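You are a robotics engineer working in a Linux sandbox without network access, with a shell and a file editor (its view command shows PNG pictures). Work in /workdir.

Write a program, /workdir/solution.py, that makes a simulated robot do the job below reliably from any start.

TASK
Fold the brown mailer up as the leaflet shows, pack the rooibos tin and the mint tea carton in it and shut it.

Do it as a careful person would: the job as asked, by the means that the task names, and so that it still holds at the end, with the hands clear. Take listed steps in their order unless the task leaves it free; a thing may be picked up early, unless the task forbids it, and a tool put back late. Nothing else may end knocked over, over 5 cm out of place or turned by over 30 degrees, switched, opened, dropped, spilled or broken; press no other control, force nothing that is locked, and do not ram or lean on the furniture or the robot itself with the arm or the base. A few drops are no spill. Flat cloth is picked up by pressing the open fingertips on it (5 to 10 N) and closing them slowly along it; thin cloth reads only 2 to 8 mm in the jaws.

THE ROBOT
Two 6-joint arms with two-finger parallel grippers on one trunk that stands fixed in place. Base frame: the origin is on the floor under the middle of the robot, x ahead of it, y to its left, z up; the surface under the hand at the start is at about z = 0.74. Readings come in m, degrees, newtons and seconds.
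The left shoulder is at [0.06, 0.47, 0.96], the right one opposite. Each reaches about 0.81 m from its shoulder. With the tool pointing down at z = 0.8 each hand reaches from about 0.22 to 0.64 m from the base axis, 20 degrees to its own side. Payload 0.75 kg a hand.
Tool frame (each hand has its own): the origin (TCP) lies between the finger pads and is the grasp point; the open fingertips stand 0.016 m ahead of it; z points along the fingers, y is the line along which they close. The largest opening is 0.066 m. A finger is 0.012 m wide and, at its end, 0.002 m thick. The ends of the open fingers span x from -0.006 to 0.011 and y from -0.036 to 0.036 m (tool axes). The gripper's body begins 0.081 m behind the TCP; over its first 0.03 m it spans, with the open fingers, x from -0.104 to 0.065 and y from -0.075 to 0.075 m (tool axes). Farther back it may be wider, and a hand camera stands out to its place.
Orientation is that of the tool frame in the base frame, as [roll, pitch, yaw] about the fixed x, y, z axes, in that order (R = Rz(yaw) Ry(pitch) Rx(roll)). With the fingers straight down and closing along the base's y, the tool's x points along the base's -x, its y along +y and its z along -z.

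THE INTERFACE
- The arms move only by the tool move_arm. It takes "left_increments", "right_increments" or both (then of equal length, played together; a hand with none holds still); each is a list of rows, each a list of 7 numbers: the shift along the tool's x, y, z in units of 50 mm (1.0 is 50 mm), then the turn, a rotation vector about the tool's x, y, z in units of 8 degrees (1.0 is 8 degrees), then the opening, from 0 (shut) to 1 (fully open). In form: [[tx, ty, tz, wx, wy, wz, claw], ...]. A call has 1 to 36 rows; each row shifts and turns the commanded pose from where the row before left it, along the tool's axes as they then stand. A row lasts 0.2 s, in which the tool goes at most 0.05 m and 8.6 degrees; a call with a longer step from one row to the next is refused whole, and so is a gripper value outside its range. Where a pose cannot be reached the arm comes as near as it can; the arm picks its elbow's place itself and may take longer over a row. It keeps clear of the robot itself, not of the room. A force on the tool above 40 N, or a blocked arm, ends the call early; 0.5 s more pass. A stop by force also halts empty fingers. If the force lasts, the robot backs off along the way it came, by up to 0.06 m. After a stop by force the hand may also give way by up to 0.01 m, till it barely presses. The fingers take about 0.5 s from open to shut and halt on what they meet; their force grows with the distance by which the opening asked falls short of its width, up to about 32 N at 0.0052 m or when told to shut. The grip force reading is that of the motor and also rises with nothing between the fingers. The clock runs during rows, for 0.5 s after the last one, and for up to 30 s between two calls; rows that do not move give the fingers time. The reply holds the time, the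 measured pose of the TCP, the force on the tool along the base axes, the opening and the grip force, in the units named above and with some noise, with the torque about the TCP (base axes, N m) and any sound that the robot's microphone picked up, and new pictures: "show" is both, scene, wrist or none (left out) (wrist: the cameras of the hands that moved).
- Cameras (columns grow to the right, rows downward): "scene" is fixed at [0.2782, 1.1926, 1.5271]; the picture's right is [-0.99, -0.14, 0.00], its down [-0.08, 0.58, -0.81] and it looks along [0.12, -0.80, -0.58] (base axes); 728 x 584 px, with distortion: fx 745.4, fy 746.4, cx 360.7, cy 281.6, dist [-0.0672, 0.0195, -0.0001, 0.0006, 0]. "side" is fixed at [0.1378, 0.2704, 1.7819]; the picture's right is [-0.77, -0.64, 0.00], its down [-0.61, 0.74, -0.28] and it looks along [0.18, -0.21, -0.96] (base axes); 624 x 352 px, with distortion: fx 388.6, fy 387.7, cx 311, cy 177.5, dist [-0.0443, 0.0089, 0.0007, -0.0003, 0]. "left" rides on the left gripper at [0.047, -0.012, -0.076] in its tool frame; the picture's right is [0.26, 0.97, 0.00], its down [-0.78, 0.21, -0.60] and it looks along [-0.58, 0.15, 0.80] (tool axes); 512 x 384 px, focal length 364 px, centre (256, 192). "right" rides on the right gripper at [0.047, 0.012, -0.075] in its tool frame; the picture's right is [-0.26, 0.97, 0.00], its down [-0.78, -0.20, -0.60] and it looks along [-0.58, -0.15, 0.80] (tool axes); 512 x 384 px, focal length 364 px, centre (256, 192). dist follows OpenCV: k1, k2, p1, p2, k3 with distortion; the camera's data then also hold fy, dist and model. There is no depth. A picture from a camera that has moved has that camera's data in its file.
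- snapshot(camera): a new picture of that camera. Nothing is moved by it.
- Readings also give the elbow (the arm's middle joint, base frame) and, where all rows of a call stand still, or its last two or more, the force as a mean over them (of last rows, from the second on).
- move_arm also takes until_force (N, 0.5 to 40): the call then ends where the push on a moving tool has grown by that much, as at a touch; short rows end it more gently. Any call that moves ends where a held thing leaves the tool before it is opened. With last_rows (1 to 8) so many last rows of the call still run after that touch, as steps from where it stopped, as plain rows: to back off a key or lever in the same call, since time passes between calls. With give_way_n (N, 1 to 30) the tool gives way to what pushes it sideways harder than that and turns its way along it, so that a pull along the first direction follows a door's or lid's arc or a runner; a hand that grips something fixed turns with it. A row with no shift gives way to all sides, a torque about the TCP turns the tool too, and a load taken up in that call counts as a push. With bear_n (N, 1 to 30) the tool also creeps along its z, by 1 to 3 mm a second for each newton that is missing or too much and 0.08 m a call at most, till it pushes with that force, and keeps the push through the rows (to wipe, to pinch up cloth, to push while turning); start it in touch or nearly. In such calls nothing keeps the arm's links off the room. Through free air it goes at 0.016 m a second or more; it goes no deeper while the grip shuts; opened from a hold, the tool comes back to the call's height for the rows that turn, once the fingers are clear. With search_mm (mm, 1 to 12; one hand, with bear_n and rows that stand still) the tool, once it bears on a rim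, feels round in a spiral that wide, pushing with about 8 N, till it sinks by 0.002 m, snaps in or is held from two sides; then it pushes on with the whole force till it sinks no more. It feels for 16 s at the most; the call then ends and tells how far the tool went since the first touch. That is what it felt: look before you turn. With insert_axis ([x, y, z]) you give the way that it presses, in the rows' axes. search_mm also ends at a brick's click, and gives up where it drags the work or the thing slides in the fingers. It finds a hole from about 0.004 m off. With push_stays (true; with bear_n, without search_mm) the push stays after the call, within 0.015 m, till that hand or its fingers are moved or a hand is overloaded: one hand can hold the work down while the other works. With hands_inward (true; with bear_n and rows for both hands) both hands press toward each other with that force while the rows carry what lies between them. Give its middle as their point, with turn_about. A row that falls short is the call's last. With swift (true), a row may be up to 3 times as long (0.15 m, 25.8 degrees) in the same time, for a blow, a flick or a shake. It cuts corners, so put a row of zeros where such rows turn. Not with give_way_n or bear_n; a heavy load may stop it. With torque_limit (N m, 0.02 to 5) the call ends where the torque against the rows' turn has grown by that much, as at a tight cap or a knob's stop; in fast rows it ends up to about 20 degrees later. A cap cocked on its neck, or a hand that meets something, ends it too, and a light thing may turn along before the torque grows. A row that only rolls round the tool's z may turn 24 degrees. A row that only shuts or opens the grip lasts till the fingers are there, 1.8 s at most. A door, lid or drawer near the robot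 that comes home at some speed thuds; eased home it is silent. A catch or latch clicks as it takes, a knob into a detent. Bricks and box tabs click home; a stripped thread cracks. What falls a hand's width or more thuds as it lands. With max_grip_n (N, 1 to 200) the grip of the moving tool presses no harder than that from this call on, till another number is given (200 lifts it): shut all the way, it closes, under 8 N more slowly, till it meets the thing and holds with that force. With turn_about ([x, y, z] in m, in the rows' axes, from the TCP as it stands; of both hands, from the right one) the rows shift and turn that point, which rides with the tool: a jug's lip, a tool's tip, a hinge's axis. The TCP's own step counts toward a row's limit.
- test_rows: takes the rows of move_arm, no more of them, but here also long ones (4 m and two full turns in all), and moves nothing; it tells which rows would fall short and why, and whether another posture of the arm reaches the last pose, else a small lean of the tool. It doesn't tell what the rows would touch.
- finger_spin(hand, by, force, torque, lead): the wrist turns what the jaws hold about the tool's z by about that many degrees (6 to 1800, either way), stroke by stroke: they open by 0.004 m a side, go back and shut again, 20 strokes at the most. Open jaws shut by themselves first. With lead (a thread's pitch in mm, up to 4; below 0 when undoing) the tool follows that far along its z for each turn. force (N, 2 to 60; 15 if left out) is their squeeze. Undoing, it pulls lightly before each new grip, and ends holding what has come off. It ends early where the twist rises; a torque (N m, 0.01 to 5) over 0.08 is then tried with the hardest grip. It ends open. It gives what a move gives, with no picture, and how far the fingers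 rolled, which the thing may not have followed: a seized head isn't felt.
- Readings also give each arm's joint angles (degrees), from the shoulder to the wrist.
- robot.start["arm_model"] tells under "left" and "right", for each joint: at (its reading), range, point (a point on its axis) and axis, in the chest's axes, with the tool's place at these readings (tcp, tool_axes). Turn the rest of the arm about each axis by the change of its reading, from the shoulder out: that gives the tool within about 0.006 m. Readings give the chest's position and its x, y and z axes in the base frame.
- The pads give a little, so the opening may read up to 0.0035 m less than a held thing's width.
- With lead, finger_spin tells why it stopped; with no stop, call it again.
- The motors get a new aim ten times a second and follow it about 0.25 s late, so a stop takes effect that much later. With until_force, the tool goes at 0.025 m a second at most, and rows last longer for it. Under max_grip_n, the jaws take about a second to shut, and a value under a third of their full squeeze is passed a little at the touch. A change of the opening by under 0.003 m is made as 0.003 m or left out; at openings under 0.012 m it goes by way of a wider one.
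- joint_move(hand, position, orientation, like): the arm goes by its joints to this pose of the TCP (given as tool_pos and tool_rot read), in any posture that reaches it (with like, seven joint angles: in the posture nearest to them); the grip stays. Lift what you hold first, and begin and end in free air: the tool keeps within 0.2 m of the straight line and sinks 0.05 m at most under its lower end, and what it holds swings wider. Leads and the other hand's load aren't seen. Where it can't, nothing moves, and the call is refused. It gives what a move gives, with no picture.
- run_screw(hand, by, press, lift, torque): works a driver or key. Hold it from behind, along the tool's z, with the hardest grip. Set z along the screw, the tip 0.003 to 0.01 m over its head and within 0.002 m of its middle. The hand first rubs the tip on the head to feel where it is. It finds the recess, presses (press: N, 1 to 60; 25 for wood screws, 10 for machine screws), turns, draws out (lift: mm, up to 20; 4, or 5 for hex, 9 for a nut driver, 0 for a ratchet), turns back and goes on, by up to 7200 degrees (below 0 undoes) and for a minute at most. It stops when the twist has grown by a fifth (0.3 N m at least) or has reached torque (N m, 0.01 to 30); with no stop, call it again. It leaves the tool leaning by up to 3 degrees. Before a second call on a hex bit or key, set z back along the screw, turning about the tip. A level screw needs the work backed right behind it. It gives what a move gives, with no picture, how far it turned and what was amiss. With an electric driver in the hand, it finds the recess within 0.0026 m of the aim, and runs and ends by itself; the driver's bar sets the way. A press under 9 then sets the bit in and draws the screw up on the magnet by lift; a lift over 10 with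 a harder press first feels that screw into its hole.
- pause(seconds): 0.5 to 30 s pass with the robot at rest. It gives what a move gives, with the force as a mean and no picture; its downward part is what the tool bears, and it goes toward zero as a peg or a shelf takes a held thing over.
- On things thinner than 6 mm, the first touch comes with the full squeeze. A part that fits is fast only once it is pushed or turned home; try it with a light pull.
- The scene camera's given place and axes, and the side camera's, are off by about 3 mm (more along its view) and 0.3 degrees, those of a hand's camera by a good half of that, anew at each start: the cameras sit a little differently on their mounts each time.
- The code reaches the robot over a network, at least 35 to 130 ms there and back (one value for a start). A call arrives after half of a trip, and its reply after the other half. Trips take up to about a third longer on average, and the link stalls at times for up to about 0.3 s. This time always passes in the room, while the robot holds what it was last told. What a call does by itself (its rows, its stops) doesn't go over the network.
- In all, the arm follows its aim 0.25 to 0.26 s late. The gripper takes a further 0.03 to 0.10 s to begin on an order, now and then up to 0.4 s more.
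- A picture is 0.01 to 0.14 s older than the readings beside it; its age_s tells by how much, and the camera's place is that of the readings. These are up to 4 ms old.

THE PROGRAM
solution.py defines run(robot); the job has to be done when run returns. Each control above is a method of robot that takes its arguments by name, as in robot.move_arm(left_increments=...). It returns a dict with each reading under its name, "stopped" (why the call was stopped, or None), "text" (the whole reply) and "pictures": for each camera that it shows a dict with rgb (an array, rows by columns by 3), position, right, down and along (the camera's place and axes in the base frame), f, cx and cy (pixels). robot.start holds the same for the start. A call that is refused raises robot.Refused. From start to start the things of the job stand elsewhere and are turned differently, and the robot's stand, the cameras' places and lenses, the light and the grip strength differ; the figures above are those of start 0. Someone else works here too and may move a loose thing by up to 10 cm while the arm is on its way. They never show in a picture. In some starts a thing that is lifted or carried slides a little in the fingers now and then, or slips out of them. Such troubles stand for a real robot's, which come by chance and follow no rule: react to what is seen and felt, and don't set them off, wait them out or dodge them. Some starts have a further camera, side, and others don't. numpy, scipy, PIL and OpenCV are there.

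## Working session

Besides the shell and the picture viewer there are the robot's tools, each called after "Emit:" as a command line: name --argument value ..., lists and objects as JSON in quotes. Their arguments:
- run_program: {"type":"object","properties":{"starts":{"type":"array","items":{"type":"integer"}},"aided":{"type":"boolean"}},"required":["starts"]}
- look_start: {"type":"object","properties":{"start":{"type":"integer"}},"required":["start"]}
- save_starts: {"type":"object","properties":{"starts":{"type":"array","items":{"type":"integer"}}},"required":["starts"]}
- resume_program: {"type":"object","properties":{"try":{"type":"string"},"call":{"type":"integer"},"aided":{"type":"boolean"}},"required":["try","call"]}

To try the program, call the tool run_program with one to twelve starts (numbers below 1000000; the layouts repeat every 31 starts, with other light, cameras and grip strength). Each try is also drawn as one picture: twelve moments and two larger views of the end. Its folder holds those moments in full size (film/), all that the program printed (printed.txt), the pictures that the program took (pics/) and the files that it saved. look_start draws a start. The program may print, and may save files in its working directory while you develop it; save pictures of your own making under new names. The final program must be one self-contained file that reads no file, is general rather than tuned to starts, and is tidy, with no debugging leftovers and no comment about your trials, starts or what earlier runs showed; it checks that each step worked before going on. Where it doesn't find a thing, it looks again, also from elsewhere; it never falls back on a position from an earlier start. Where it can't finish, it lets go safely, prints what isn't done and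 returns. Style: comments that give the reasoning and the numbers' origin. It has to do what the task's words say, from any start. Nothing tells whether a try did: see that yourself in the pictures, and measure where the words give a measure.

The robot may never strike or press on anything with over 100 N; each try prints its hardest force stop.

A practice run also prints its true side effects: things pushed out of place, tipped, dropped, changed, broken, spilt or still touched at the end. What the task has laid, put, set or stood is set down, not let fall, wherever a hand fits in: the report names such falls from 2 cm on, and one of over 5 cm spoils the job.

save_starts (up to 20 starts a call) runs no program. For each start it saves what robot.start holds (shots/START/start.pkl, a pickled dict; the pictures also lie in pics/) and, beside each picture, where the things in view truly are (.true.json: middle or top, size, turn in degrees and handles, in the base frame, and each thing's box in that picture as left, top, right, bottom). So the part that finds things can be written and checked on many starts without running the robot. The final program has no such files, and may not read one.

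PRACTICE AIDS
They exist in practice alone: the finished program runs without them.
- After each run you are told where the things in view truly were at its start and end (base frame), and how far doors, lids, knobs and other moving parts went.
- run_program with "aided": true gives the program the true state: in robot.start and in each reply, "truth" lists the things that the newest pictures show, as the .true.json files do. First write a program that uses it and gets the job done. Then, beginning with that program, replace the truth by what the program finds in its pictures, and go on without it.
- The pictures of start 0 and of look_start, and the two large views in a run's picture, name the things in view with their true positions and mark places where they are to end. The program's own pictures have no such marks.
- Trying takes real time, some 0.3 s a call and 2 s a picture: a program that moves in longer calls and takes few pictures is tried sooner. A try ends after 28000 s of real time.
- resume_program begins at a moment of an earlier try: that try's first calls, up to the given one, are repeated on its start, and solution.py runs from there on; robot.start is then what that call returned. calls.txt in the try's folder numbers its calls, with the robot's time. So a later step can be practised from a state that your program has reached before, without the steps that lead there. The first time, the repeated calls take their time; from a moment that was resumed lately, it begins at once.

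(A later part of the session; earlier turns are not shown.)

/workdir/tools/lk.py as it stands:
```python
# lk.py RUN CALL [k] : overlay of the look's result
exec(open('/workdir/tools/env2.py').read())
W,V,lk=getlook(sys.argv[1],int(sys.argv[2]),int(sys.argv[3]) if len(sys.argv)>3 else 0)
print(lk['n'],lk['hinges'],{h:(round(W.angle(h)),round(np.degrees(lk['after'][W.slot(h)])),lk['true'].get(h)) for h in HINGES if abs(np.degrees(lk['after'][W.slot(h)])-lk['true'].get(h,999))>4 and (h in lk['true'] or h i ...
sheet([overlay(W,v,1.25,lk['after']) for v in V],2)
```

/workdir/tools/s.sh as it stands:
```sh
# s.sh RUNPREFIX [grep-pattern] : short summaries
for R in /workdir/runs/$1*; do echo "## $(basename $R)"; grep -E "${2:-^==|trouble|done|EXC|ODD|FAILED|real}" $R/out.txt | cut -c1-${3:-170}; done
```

Emit:
run_program --starts '[7,30,12,26]' --aided true

```text
start 7: the program ran to its end; ended at 871 s after 319 calls; force stops 0; side effects: none; picture: runs/083_start7/film.png
truly, at the start (base frame, m): brown mailer middle [0.33, 0.035, 0.741], turned -118.0 degrees; rooibos tin middle [0.23, 0.249, 0.749], turned 11.0 degrees; brown mailer inside top [0.333, 0.033, 0.743], turned -118.0 degrees; mint tea carton middle [0.245, -0.286, 0.749], turned 89.0 degrees; brown mailer right back ear middle [0.35, -0.112, 0.741], turned to 0.0 degrees (shut 90.0, open 0.0); brown mailer left wall top middle [0.407, 0.18, 0.741], turned to 0.0 degrees (shut 90.0, open 0.0); brown mailer left inner wall middle [0.423, 0.211, 0.741], turned to 0.0 degrees (shut 90.0, open 0.0); brown mailer left outer wall middle [0.391, 0.15, 0.741], turned to -0.0 degrees (shut 90.0, open 0.0); brown mailer right outer wall middle [0.268, -0.08, 0.741], turned to -0.0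 degrees (shut 90.0, open 0.0); brown mailer left front ear middle [0.31, 0.182, 0.741], turned to -0.0 degrees (shut 90.0, open 0.0); brown mailer right wall top middle [0.252, -0.11, 0.741], turned to 0.0 degrees (shut 90.0, open 0.0); brown mailer right lid wing middle [0.432, -0.145, 0.741], turned to 0.0 degrees (shut 90.0, open 0.0); brown mailer back wall middle [0.407, -0.007, 0.741], turned to -0.0 degrees (shut 90.0, open 0.0); brown mailer right inner wall middle [0.236, -0.141, 0.741], turned to 0.0 degrees (shut 90.0, open 0.0); brown mailer left back ear middle [0.463, 0.1, 0.741], turned to 0.0 degrees (shut 90.0, open 0.0); brown mailer lid middle [0.484, -0.047, 0.741], turned to -0.0 degrees (shut 90.0, open 0.0)
truly, at the end (base frame, m): brown mailer middle [0.381, -0.003, 0.741], turned -91.0 degrees; rooibos tin middle [0.386, 0.031, 0.752], turned 180.0 degrees; brown mailer inside top [0.385, -0.003, 0.743], turned -91.0 degrees; mint tea carton middle [0.386, -0.042, 0.752], turned 1.0 degrees; brown mailer right wall top middle [0.38, -0.098, 0.805], turned to 82.2 degrees (shut 90.0, open 0.0); brown mailer left wall top middle [0.382, 0.092, 0.805], turned to 82.0 degrees (shut 90.0, open 0.0); brown mailer right outer wall middle [0.38, -0.102, 0.773], turned to 89.6 degrees (shut 90.0, open 0.0); brown mailer left outer wall middle [0.382, 0.095, 0.773], turned to 89.6 degrees (shut 90.0, open 0.0); brown mailer right inner wall middle [0.38, -0.095, 0.774], turned to 97.1 degrees (shut 90.0, open 0.0); brown mailer right back ear middle [0.411, -0.099, 0.771], turned to 89.5 degrees (shut 90.0, open 0.0); brown mailer right front ear middle [0.348, -0.098, 0.772], turned to 89.5 degrees (shut 90.0, open 0.0); brown mailer left inner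 wall middle [0.382, 0.088, 0.774], turned to 97.3 degrees (shut 90.0, open 0.0); brown mailer left front ear middle [0.35, 0.092, 0.772], turned to 89.5 degrees (shut 90.0, open 0.0); brown mailer right lid wing middle [0.381, -0.087, 0.779], turned to 98.2 degrees (shut 90.0, open 0.0); brown mailer left back ear middle [0.413, 0.092, 0.771], turned to 89.5 degrees (shut 90.0, open 0.0); brown mailer left lid wing middle [0.383, 0.081, 0.779], turned to 98.1 degrees (shut 90.0, open 0.0)
truly, parts that move: brown mailer right back ear turns from 90 (shut) to 0 (open) degrees: 0 at the start, -14.2 to 172 on the way, 89.5 at the end; brown mailer left wall top turns from 90 (shut) to 0 (open) degrees: 0 at the start, -0.1 to 98.1 on the way, 82 at the end; brown mailer left inner wall turns from 90 (shut) to 0 (open) degrees: 0 at the start, 0 to 108 on the way, 97.3 at the end; brown mailer left outer wall turns from 90 (shut) to 0 (open) degrees: -0 at the start, -0.1 to 90.6 on the way, 89.6 at the end; brown mailer right outer wall turns from 90 (shut) to 0 (open) degrees: -0 at the start, -0 to 90.9 on the way, 89.6 at the end; brown mailer left front ear turns from 90 (shut) to 0 (open) degrees: -0 at the start, -45.2 to 172 on the way, 89.5 at the end; brown mailer right wall top turns from 90 (shut) to 0 (open) degrees: 0 at the start, -1.6 to 98.2 on the way, 82.2 at the end; brown mailer right lid wing turns from 90 (shut) to 0 (open) degrees: 0 at the start, 0 to 172 on the way, 98.2 at the end

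start 30: the program ran to its end; ended at 183 s after 99 calls; force stops 0; side effects: none; picture: runs/083_start30/film.png
truly, at the start (base frame, m): brown mailer middle [0.377, -0.146, 0.741], turned -103.0 degrees; rooibos tin middle [0.321, 0.265, 0.749], turned 64.0 degrees; brown mailer inside top [0.381, -0.147, 0.743], turned -103.0 degrees; mint tea carton middle [0.473, -0.399, 0.749], turned -134.0 degrees; brown mailer left front ear middle [0.32, -0.009, 0.741], turned to -0.0 degrees (shut 90.0, open 0.0); brown mailer left wall top middle [0.414, 0.015, 0.741], turned to 0.0 degrees (shut 90.0, open 0.0); brown mailer left outer wall middle [0.406, -0.019, 0.741], turned to -0.0 degrees (shut 90.0, open 0.0); brown mailer left inner wall middle [0.422, 0.048, 0.741], turned to 0.0 degrees (shut 90.0, open 0.0); brown mailer left back ear middle [0.489, -0.048, 0.741], turned to 0.0 degrees (shut 90.0, open 0.0); brown mailer front wall middle [0.292, -0.126, 0.741], turned to 0.0 degrees (shut 90.0, open 0.0); brown mailer back wall middle [0.463, -0.166, 0.741], turned to -0.0 degrees (shut 90.0, open 0.0); brown mailer left lid wing middle [0.572, -0.078, 0.741], turned to 0.0 degrees (shut 90.0, open 0.0); brown mailer right outer wall middle [0.348, -0.272, 0.741], turned to -0.0 degrees (shut 90.0, open 0.0); brown mailer right wall top middle [0.34, -0.306, 0.741], turned to 0.0 degrees (shut 90.0, open 0.0); brown mailer right front ear middle [0.265, -0.243, 0.741], turned to -0.0 degrees (shut 90.0, open 0.0); brown mailer right inner wall middle [0.332, -0.34, 0.741], turned to 0.0 degrees (shut 90.0, open 0.0)
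truly, at the end (base frame, m): brown mailer middle [0.377, -0.146, 0.741], turned -103.0 degrees; rooibos tin middle [0.478, 0.319, 0.749], turned -180.0 degrees; brown mailer inside top [0.381, -0.147, 0.743], turned -103.0 degrees; mint tea carton middle [0.473, -0.399, 0.749], turned -134.0 degrees; brown mailer right wall top middle [0.34, -0.306, 0.741], turned to 0.0 degrees (shut 90.0, open 0.0); brown mailer right outer wall middle [0.348, -0.272, 0.741], turned to -0.0 degrees (shut 90.0, open 0.0); brown mailer right back ear middle [0.434, -0.282, 0.741], turned to 0.0 degrees (shut 90.0, open 0.0); brown mailer right inner wall middle [0.332, -0.34, 0.741], turned to 0.0 degrees (shut 90.0, open 0.0); brown mailer right front ear middle [0.265, -0.243, 0.741], turned to -0.0 degrees (shut 90.0, open 0.0); brown mailer right lid wing middle [0.522, -0.293, 0.741], turned to 0.0 degrees (shut 90.0, open 0.0); brown mailer back wall middle [0.463, -0.166, 0.741], turned to -0.0 degrees (shut 90.0, open 0.0); brown mailer left inner wall middle [0.422, 0.048, 0.741], turned to 0.0 degrees (shut 90.0, open 0.0); brown mailer left wall top middle [0.414, 0.015, 0.741], turned to 0.0 degrees (shut 90.0, open 0.0); brown mailer front wall middle [0.292, -0.126, 0.741], turned to 0.0 degrees (shut 90.0, open 0.0); brown mailer lid middle [0.547, -0.185, 0.741], turned to -0.0 degrees (shut 90.0, open 0.0); brown mailer left front ear middle [0.32, -0.009, 0.741], turned to -0.0 degrees (shut 90.0, open 0.0)
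truly, parts that move: brown mailer left front ear turns from 90 (shut) to 0 (open) degrees: -0 at the start, -0 to -0 on the way, -0 at the end; brown mailer left wall top turns from 90 (shut) to 0 (open) degrees: 0 at the start, 0 to 0 on the way, 0 at the end; brown mailer left outer wall turns from 90 (shut) to 0 (open) degrees: -0 at the start, -0 to -0 on the way, -0 at the end; brown mailer left inner wall turns from 90 (shut) to 0 (open) degrees: 0 at the start, 0 to 0 on the way, 0 at the end; brown mailer left back ear turns from 90 (shut) to 0 (open) degrees: 0 at the start, 0 to 0 on the way, 0 at the end; brown mailer front wall turns from 90 (shut) to 0 (open) degrees: 0 at the start, 0 to 0 on the way, 0 at the end; brown mailer back wall turns from 90 (shut) to 0 (open) degrees: -0 at the start, -0 to -0 on the way, -0 at the end; brown mailer left lid wing turns from 90 (shut) to 0 (open) degrees: 0 at the start, 0 to 0 on the way, 0 at the end

start 12: the program ran to its end; ended at 821 s after 294 calls; force stops 2, the hardest at 40 N; side effects: none; picture: runs/083_start12/film.png
truly, at the start (base frame, m): brown mailer middle [0.324, -0.135, 0.741], turned -124.0 degrees; rooibos tin middle [0.475, 0.134, 0.749], turned 116.0 degrees; brown mailer inside top [0.327, -0.137, 0.743], turned -124.0 degrees; mint tea carton middle [0.32, -0.421, 0.749], turned -47.0 degrees; brown mailer left front ear middle [0.319, 0.013, 0.741], turned to -0.0 degrees (shut 90.0, open 0.0); brown mailer front wall middle [0.251, -0.086, 0.741], turned to 0.0 degrees (shut 90.0, open 0.0); brown mailer right lid wing middle [0.407, -0.324, 0.741], turned to 0.0 degrees (shut 90.0, open 0.0); brown mailer left outer wall middle [0.396, -0.027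, 0.741], turned to -0.0 degrees (shut 90.0, open 0.0); brown mailer left wall top middle [0.416, 0.002, 0.741], turned to 0.0 degrees (shut 90.0, open 0.0); brown mailer right back ear middle [0.329, -0.283, 0.741], turned to 0.0 degrees (shut 90.0, open 0.0); brown mailer left inner wall middle [0.435, 0.03, 0.741], turned to 0.0 degrees (shut 90.0, open 0.0); thick post middle [0.355, -0.648, 0.808], turned -90.0 degrees; brown mailer right inner wall middle [0.213, -0.3, 0.741], turned to 0.0 degrees (shut 90.0, open 0.0); brown mailer right wall top middle [0.232, -0.272, 0.741], turned to 0.0 degrees (shut 90.0, open 0.0); brown mailer left back ear middle [0.463, -0.084, 0.741], turned to 0.0 degrees (shut 90.0, open 0.0); brown mailer right outer wall middle [0.251, -0.243, 0.741], turned to -0.0 degrees (shut 90.0, open 0.0)
truly, at the end (base frame, m): brown mailer middle [0.381, -0.038, 0.741], turned -89.0 degrees; rooibos tin middle [0.543, 0.282, 0.749], turned 179.0 degrees; brown mailer inside top [0.385, -0.037, 0.743], turned -89.0 degrees; mint tea carton middle [0.32, -0.421, 0.749], turned -47.0 degrees; brown mailer left wall top middle [0.378, 0.113, 0.78], turned to 59.7 degrees (shut 90.0, open 0.0); brown mailer left inner wall middle [0.378, 0.09, 0.804], turned to 43.7 degrees (shut 90.0, open 0.0); brown mailer left lid wing middle [0.437, 0.074, 0.86], turned to 1.3 degrees (shut 90.0, open 0.0); brown mailer right lid wing middle [0.442, -0.147, 0.86], turned to -0.1 degrees (shut 90.0, open 0.0); brown mailer left outer wall middle [0.378, 0.087, 0.759], turned to 33.5 degrees (shut 90.0, open 0.0); brown mailer right wall top middle [0.383, -0.133, 0.805], turned to 79.2 degrees (shut 90.0, open 0.0); brown mailer right outer wall middle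 [0.383, -0.136, 0.773], turned to 89.7 degrees (shut 90.0, open 0.0); brown mailer right front ear middle [0.352, -0.133, 0.771], turned to 89.5 degrees (shut 90.0, open 0.0); brown mailer right inner wall middle [0.383, -0.129, 0.775], turned to 100.1 degrees (shut 90.0, open 0.0); brown mailer right back ear middle [0.415, -0.132, 0.772], turned to 89.5 degrees (shut 90.0, open 0.0); brown mailer left back ear middle [0.411, 0.054, 0.772], turned to 98.4 degrees (shut 90.0, open 0.0); brown mailer left front ear middle [0.348, 0.053, 0.771], turned to 98.4 degrees (shut 90.0, open 0.0)
truly, parts that move: brown mailer left front ear turns from 90 (shut) to 0 (open) degrees: -0 at the start, -29.5 to 172 on the way, 98.4 at the end; brown mailer front wall turns from 90 (shut) to 0 (open) degrees: 0 at the start, 0 to 147.4 on the way, 91.2 at the end; brown mailer right lid wing turns from 90 (shut) to 0 (open) degrees: 0 at the start, -0.2 to 0.2 on the way, -0.1 at the end; brown mailer left outer wall turns from 90 (shut) to 0 (open) degrees: -0 at the start, -0 to 90.9 on the way, 33.5 at the end; brown mailer left wall top turns from 90 (shut) to 0 (open) degrees: 0 at the start, -19.9 to 112.4 on the way, 59.7 at the end; brown mailer right back ear turns from 90 (shut) to 0 (open) degrees: 0 at the start, -12.6 to 172 on the way, 89.5 at the end; brown mailer left inner wall turns from 90 (shut) to 0 (open) degrees: 0 at the start, 0 to 139.3 on the way, 43.7 at the end; brown mailer right inner wall turns from 90 (shut) to 0 (open) degrees: 0 at the start, -0.1 to 109.6 on the way, 100.1 at the end

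start 26: the program ran to its end; ended at 675 s after 279 calls; force stops 0; side effects: none; picture: runs/083_start26/film.png
truly, at the start (base frame, m): brown mailer middle [0.36, -0.132, 0.741], turned -98.0 degrees; rooibos tin middle [0.296, 0.188, 0.749], turned 3.0 degrees; brown mailer inside top [0.364, -0.132, 0.743], turned -98.0 degrees; mint tea carton middle [0.542, -0.437, 0.749], turned -166.0 degrees; brown mailer right inner wall middle [0.332, -0.329, 0.741], turned to 0.0 degrees (shut 90.0, open 0.0); brown mailer right wall top middle [0.337, -0.295, 0.741], turned to 0.0 degrees (shut 90.0, open 0.0); brown mailer right outer wall middle [0.341, -0.26, 0.741], turned to -0.0 degrees (shut 90.0, open 0.0); brown mailer right back ear middle [0.429, -0.263, 0.741], turned to 0.0 degrees (shut 90.0, open 0.0); brown mailer left front ear middle [0.291, -0.001, 0.741], turned to -0.0 degrees (shut 90.0, open 0.0); brown mailer left wall top middle [0.383, 0.032, 0.741], turned to 0.0 degrees (shut 90.0, open 0.0); brown mailer left outer wall middle [0.378, -0.003, 0.741], turned to -0.0 degrees (shut 90.0, open 0.0); brown mailer left inner wall middle [0.387, 0.066, 0.741], turned to 0.0 degrees (shut 90.0, open 0.0); brown mailer right front ear middle [0.257, -0.238, 0.741], turned to -0.0 degrees (shut 90.0, open 0.0); brown mailer right lid wing middle [0.517, -0.265, 0.741], turned to 0.0 degrees (shut 90.0, open 0.0); brown mailer front wall middle [0.273, -0.119, 0.741], turned to 0.0 degrees (shut 90.0, open 0.0); brown mailer left back ear middle [0.462, -0.025, 0.741], turned to 0.0 degrees (shut 90.0, open 0.0)
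truly, at the end (base frame, m): brown mailer middle [0.377, 0.002, 0.741], turned -91.0 degrees; rooibos tin middle [0.611, 0.197, 0.749], turned 180.0 degrees; brown mailer inside top [0.381, 0.002, 0.743], turned -91.0 degrees; mint tea carton middle [0.542, -0.437, 0.749], turned -166.0 degrees; brown mailer left lid wing middle [0.436, 0.112, 0.86], turned to 1.5 degrees (shut 90.0, open 0.0); brown mailer right lid wing middle [0.434, -0.108, 0.86], turned to -0.2 degrees (shut 90.0, open 0.0); brown mailer right wall top middle [0.376, -0.093, 0.805], turned to 78.7 degrees (shut 90.0, open 0.0); brown mailer left wall top middle [0.378, 0.098, 0.805], turned to 81.2 degrees (shut 90.0, open 0.0); brown mailer right outer wall middle [0.376, -0.096, 0.773], turned to 89.7 degrees (shut 90.0, open 0.0); brown mailer left outer wall middle [0.378, 0.101, 0.773], turned to 89.6 degrees (shut 90.0, open 0.0); brown mailer right inner wall middle [0.376, -0.089, 0.775], turned to 100.5 degrees (shut 90.0, open 0.0); brown mailer right front ear middle [0.344, -0.092, 0.772], turned to 89.5 degrees (shut 90.0, open 0.0); brown mailer right back ear middle [0.408, -0.093, 0.772], turned to 89.5 degrees (shut 90.0, open 0.0); brown mailer left inner wall middle [0.378, 0.094, 0.775], turned to 98.1 degrees (shut 90.0, open 0.0); brown mailer left front ear middle [0.346, 0.098, 0.772], turned to 89.9 degrees (shut 90.0, open 0.0); brown mailer left back ear middle [0.41, 0.097, 0.772], turned to 89.9 degrees (shut 90.0, open 0.0)
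truly, parts that move: brown mailer right inner wall turns from 90 (shut) to 0 (open) degrees: 0 at the start, -0.1 to 110.7 on the way, 100.5 at the end; brown mailer right wall top turns from 90 (shut) to 0 (open) degrees: 0 at the start, -0.1 to 83.3 on the way, 78.7 at the end; brown mailer right outer wall turns from 90 (shut) to 0 (open) degrees: -0 at the start, -0.1 to 91.7 on the way, 89.7 at the end; brown mailer right back ear turns from 90 (shut) to 0 (open) degrees: 0 at the start, -12.5 to 172 on the way, 89.5 at the end; brown mailer left front ear turns from 90 (shut) to 0 (open) degrees: -0 at the start, -26.3 to 172 on the way, 89.9 at the end; brown mailer left wall top turns from 90 (shut) to 0 (open) degrees: 0 at the start, -0.1 to 98.3 on the way, 81.2 at the end; brown mailer left outer wall turns from 90 (shut) to 0 (open) degrees: -0 at the start, -0 to 90.6 on the way, 89.6 at the end; brown mailer left inner wall turns from 90 (shut) to 0 (open) degrees: 0 at the start, -0.1 to 110.7 on the way, 98.1 at the end
```

```bash
cd /workdir; sh tools/s.sh 083 "trouble|done|EXC|FAILED|real|crept" 150 | uniq -c
```

```text
      1 ## 083_start12
      1   crept [-0.9 -0.1 -0.4]
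      1 trouble: stopped in row 3 (left hand): the force on the tool passed its limit at 40 N (the readings are from after the stop); the commanded pose is no
      1 trouble: stopped in row 5 (left hand): the force on the tool passed its limit at 40 N (the readings are from after the stop); the commanded pose is no
      1 trouble: the left hand has not got hold of the folded side (opening 0.0 mm)
      1 trouble: the outer wall has not stayed up
      1 not done, with all that follows it: roll the left wall in (it has not held after five tries)
      1 real 07:41:31 593
      1 ## 083_start26
      1   crept [-0.1  0.  -0.9]
      1   crept [ 0.3 -0.9 -0.3]
      1   crept [-0.3  0.2 -1. ]
      1   crept [-0.5 -0.2 -0.9]
      5 trouble: the left hand cannot reach [0.634 0.2   0.87 ]
      1 not done, with all that follows it: pack the rooibos tin (it has not held after five tries)
      1 real 07:41:30 488
      1 ## 083_start30
      1   look FAILED sc+si mis 0.14 1s box(380 -155 -12)
      2   look FAILED sc+si mis 0.15 1s box(380 -155 -12) err(3 -9 1)
      1   crept [-0.4 -0.3 -1.2]
      1   crept [-0.7 -0.1 -1.1]
      1   crept [-0.3 -0.2 -1. ]
      1   crept [-0.7 -0.1 -1.4]
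      1   look FAILED sc+si mis 0.17 1s box(377 -146 -13) err(-0 0 0)
      1   look FAILED sc+si mis 0.15 1s box(380 -155 -12) err(3 -9 1)
      1   crept [-0.9 -0.5 -1.1]
      1   crept [-0.2  0.  -1.2]
      1   crept [-0.3  0.1 -0.9]
      1   look FAILED le+ri+sc mis 0.10 1s box(376 -146 -13) err(-1 -0 -0)
      1   look FAILED le+ri+sc mis 0.10 2s box(376 -146 -13) err(-1 -0 -0)
      1   look FAILED le+ri+sc mis 0.10 2s box(376 -146 -13) err(-1 -0 -0) front=-0/0 back=-0/-0 lid=-0 tuck=-0 Lfear=-0/-0 Lbear=0/0 Lwing=-0 Louter=0/-0 Lto
      1   look FAILED le+ri+sc mis 0.10 3s box(376 -146 -13) err(-1 -0 -0) front=-0/0 back=-0/-0 lid=-0 tuck=-0 Lfear=-0/-0 Lbear=0/0 Lwing=-0 Louter=0/-0 Lto
      1 trouble: the mailer is not seen as expected
      1   crept [-0.5  0.  -1.1]
      1   look FAILED le+ri+sc mis 0.10 1s box(376 -146 -13) err(-1 -0 -0)
      1   look FAILED le+ri+sc mis 0.10 2s box(376 -146 -13) err(-1 -0 -0)
      1   look FAILED le+ri+sc mis 0.10 2s box(376 -146 -13) err(-1 -0 -0) front=0/0 back=-0/-0 lid=0 tuck=0 Lfear=-0/-0 Lbear=0/0 Lwing=-1 Louter=0/-0 Ltop=2
      1   look FAILED le+ri+sc mis 0.10 3s box(376 -146 -13) err(-1 -0 -0) front=0/0 back=-0/-0 lid=0 tuck=0 Lfear=-0/-0 Lbear=0/0 Lwing=-1 Louter=0/-0 Ltop=2
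      1 trouble: the mailer is not seen as expected
      1   crept [-0.7  0.  -1.1]
      1   crept [-0.1  0.  -1.1]
      1   look FAILED le+ri+sc mis 0.10 1s box(376 -146 -13) err(-1 -0 -0)
      1   look FAILED le+ri+sc mis 0.10 2s box(376 -146 -13) err(-1 -0 -0)
      1   look FAILED le+ri+sc mis 0.10 3s box(376 -146 -13) err(-1 -0 -0) front=0/0 back=-1/-0 lid=0 tuck=0 Lfear=0/-0 Lbear=1/0 Lwing=-1 Louter=0/-0 Ltop=2/
      1   look FAILED le+ri+sc mis 0.10 4s box(376 -146 -13) err(-1 -0 -0) front=0/0 back=-1/-0 lid=0 tuck=0 Lfear=0/-0 Lbear=1/0 Lwing=-1 Louter=0/-0 Ltop=2/
      1 trouble: the mailer is not seen as expected
      1   crept [-0.2 -0.1 -1. ]
      1   look FAILED le+ri+sc mis 0.10 1s box(376 -146 -13) err(-1 -0 0)
      1   look FAILED le+ri+sc mis 0.10 2s box(376 -146 -13) err(-1 -0 0)
      1   look FAILED le+ri+sc mis 0.10 3s box(376 -146 -13) err(-1 -0 0) front=-0/0 back=-1/-0 lid=1 tuck=-0 Lfear=0/-0 Lbear=1/0 Lwing=-1 Louter=0/-0 Ltop=3
      1   look FAILED le+ri+sc mis 0.10 4s box(376 -146 -13) err(-1 -0 0) front=-0/0 back=-1/-0 lid=1 tuck=-0 Lfear=0/-0 Lbear=1/0 Lwing=-1 Louter=0/-0 Ltop=3
      1 trouble: the mailer is not seen as expected
      1   crept [-0.   0.1 -1.2]
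      1   crept [-0.5 -0.3 -1.2]
      1   look FAILED le+ri+sc mis 0.10 1s box(376 -146 -13) err(-1 -0 -0)
      1   look FAILED le+ri+sc mis 0.10 2s box(376 -146 -13) err(-1 -0 -0)
      1   look FAILED le+ri+sc mis 0.10 3s box(376 -146 -13) err(-1 -0 -0) front=-0/0 back=-1/-0 lid=1 tuck=-0 Lfear=0/-0 Lbear=1/0 Lwing=-1 Louter=0/-0 Ltop=
      1   look FAILED le+ri+sc mis 0.10 4s box(376 -146 -13) err(-1 -0 -0) front=-0/0 back=-1/-0 lid=1 tuck=-0 Lfear=0/-0 Lbear=1/0 Lwing=-1 Louter=0/-0 Ltop=
      1 trouble: the mailer is not seen as expected
      1 not done, with all that follows it: raise the back wall (it has not held after five tries)
      1 real 07:41:30 163
      1 ## 083_start7
      1   crept [-1.1 -0.4  0.3]
      1   crept [-0.9 -0.1 -0.3]
      1   crept [-0.9 -0.7  0.4]
      1   crept [-0.5 -1.1  0.1]
      1   crept [-1.  -0.6  0.4]
      1 done: the mailer is folded, packed and shut
      1 real 07:41:30 625
```

```bash
cd /workdir; sed -i '/crept/d' runs/083*/out.txt; sed -n '/== roll the left/,$p' runs/083_start12/out.txt | grep -v "watch\|withdraw" | sed 's/<[a-z_]* / /; s/the force on the tool.*//' | cut -c1-150 | head -42; python3 tools/lk.py 083_start30 50
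```

```text
== roll the left wall in from #208 t=547
#209 side_wall r -10 46 18 w0.0
#210 stand_side l -14 202 51 w65.9
#211 pry l -15 196 20 w65.9 | box(374 8 0)
#212 pry l -15 197 78 w65.9 | Linner=18 Ltop=2
  look ok le mis 0.00 0s box(375 5 0) err(1 -2 0) Louter=1/0 Ltop=5/2 Linner=14/18
#214 stand_side l -6 205 70 w0.0 | Linner=33 Ltop=11 Louter=15
#215 stand_side l -11 94 78 w61.6 | Ltop=76 Linner=25 Louter=91
#216 stand_side l -11 154 117 w61.6 | Linner=20 Ltop=51 Louter=51
#217 stand_side l -2 249 121 w65.5
  look ok le+sc mis 0.04 1s box(375 5 0) err(1 -2 0) Louter=51 Ltop=48/51 Linner=22/20
#220 roll_side l 20 88 67 w51.1 | Linner=30 Ltop=79 Louter=80
#221 roll_side l 20 90 47 e 2 -2 3 w18.7 | box(374 6 0) Lbear=92 Linner=62 Louter=90 Ltop=98 Lfear=91
#222 roll_side l 20 93 49 e 2 -2 5 w12.9 | Linner=95 Ltop=76
#223 roll_side l 20 95 49 e 2 -1 6 w9.4 | Linner=110 Ltop=69
#224 roll_side l 20 96 49 e 2 0 5 w8.6 | Ltop=72 ODD {'stopped in row 3 (left hand)': '
trouble: stopped in row 3 (left hand): 
  look ok le+ri+sc mis 0.02 2s box(370 -3 3) err(1 -1 0) Lfear=98/89 Louter=53/52 Ltop=54/56 Linner=62/60
== roll the left wall in from #232 t=634
#233 side_wall r -10 47 18 w0.0
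#234 roll_side l 22 76 85 w45.6 | box(372 -5 1) Louter=90
#235 roll_side l 22 74 85 e 4 -17 41 w46.4 | Lbear=98 Lfear=98 ODD {'stopped in row 5 (left hand)': '
trouble: stopped in row 5 (left hand): 
  look ok le+ri+sc mis 0.04 2s box(378 -22 -1) err(0 -1 0) Louter=53/52 Ltop=52/56 Linner=63/59
  look ok le+ri+sc mis 0.04 2s box(378 -22 -1) err(0 -1 0) Lbear=92/97 Louter=53/52 Ltop=53/56 Linner=62/59
== roll the left wall in from #242 t=669
#243 side_wall r -9 46 18 w0.0
#244 roll_side l 21 89 68 w51.5 | box(381 -26 -4) Linner=63 Ltop=52 Louter=72 Lbear=115
#245 roll_side l 19 76 68 e 2 -15 24 w32.8 | Ltop=-15 Linner=130 Louter=91 Lbear=123 Lfear=105
#246 roll_side l 19 78 68 e 2 -17 24 w30.8 | Lbear=121
#247 roll_side l 19 80 68 e 2 -16 24 w27.7 | Linner=132 Lbear=119
#248 roll_side l 19 82 68 e 2 -14 25 w25.0 | Ltop=-18 Linner=135 Lbear=116
#249 roll_side l 20 84 68 e 2 -13 25 w22.6 LF(-10 1 29) | Linner=138 Lbear=114 Lfear=108
#250 roll_side l 20 85 69 e 2 -12 26 w21.1 LF(-12 5 30) | Lbear=112
#251 roll_side l 21 87 67 e 3 -8 23 w10.9 LF(-2 4 29) | Ltop=15 Lbear=90 Lfear=90
#252 roll_side r -8 163 129 w0.0 | Ltop=37 Linner=130
#253 roll_side l 21 87 64 e 3 -7 20 w8.6 LF(-7 13 26) | Ltop=50 Linner=126
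#254 roll_side l 20 87 63 e 3 -6 19 w8.2 | Ltop=56 Linner=122
#255 roll_side l 21 86 63 e 3 -6 18 w8.6 LF(-6 13 25) | Ltop=59 Linner=120
#256 roll_side l 21 86 63 e 3 -6 18 w9.4
#257 roll_side l 21 86 62 e 3 -6 17 w10.1
#258 roll_side l 21 85 62 e 3 -6 17 w10.9 LF(-8 16 24)
52 ['back', 'left wing', 'left back ear', 'right back ear'] {'left back ear': (-15, 0, None), 'left wing': (3, -1, None)}
```

View /workdir/tmp/v.png

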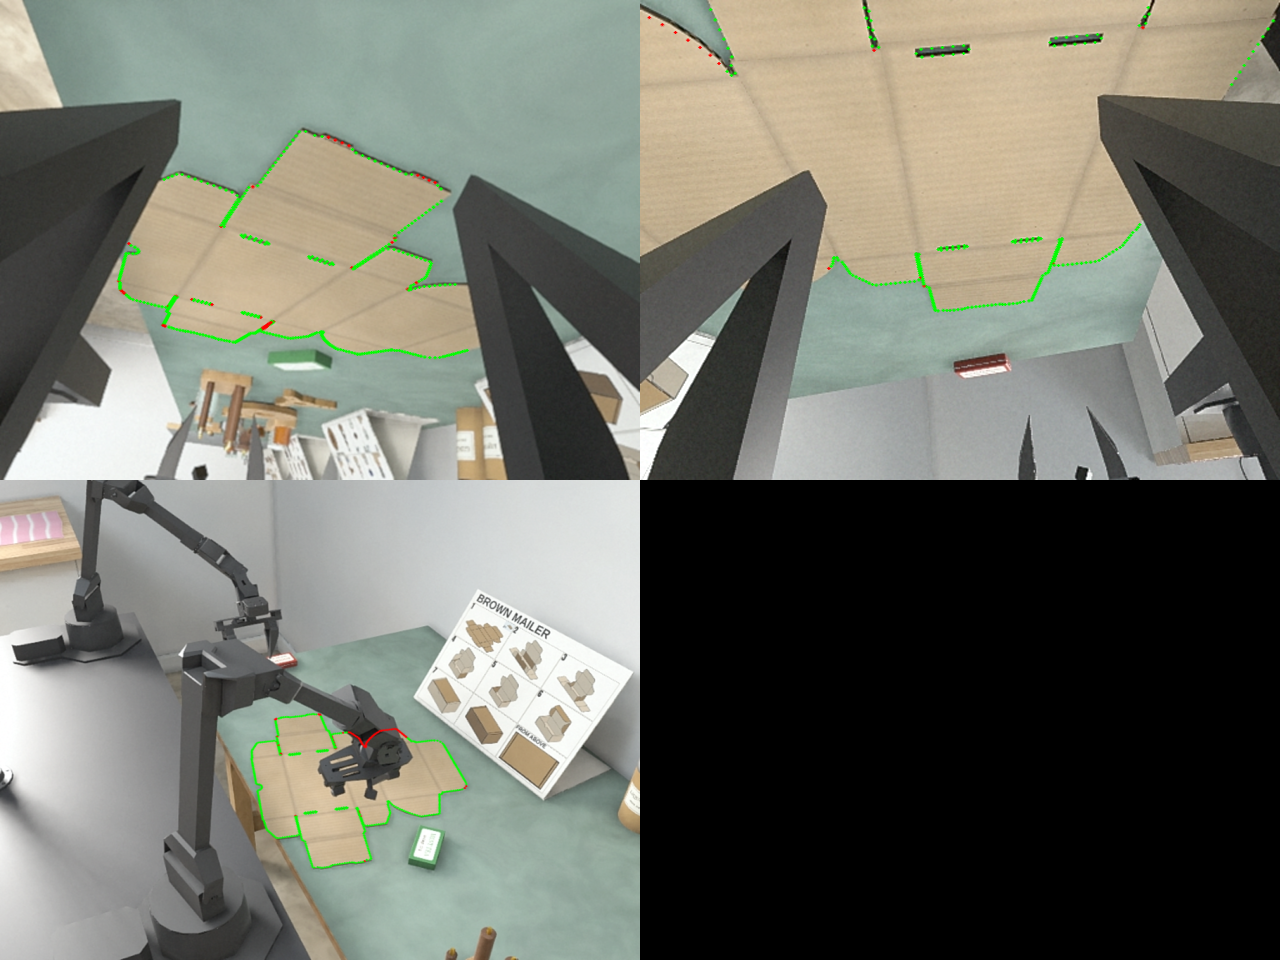

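```bash
cd /workdir && ls && wc -l src/*
```

```text
dev
keep
pics
runs
shots
solution.py
src
start0
tmp
tools
  136 src/1_geometry.py
  115 src/2_arm.py
  134 src/3_card.py
  397 src/4_sight.py
  304 src/5_motion.py
  431 src/6_fold.py
  309 src/7_pack.py
  100 src/8_job.py
 1926 total
```

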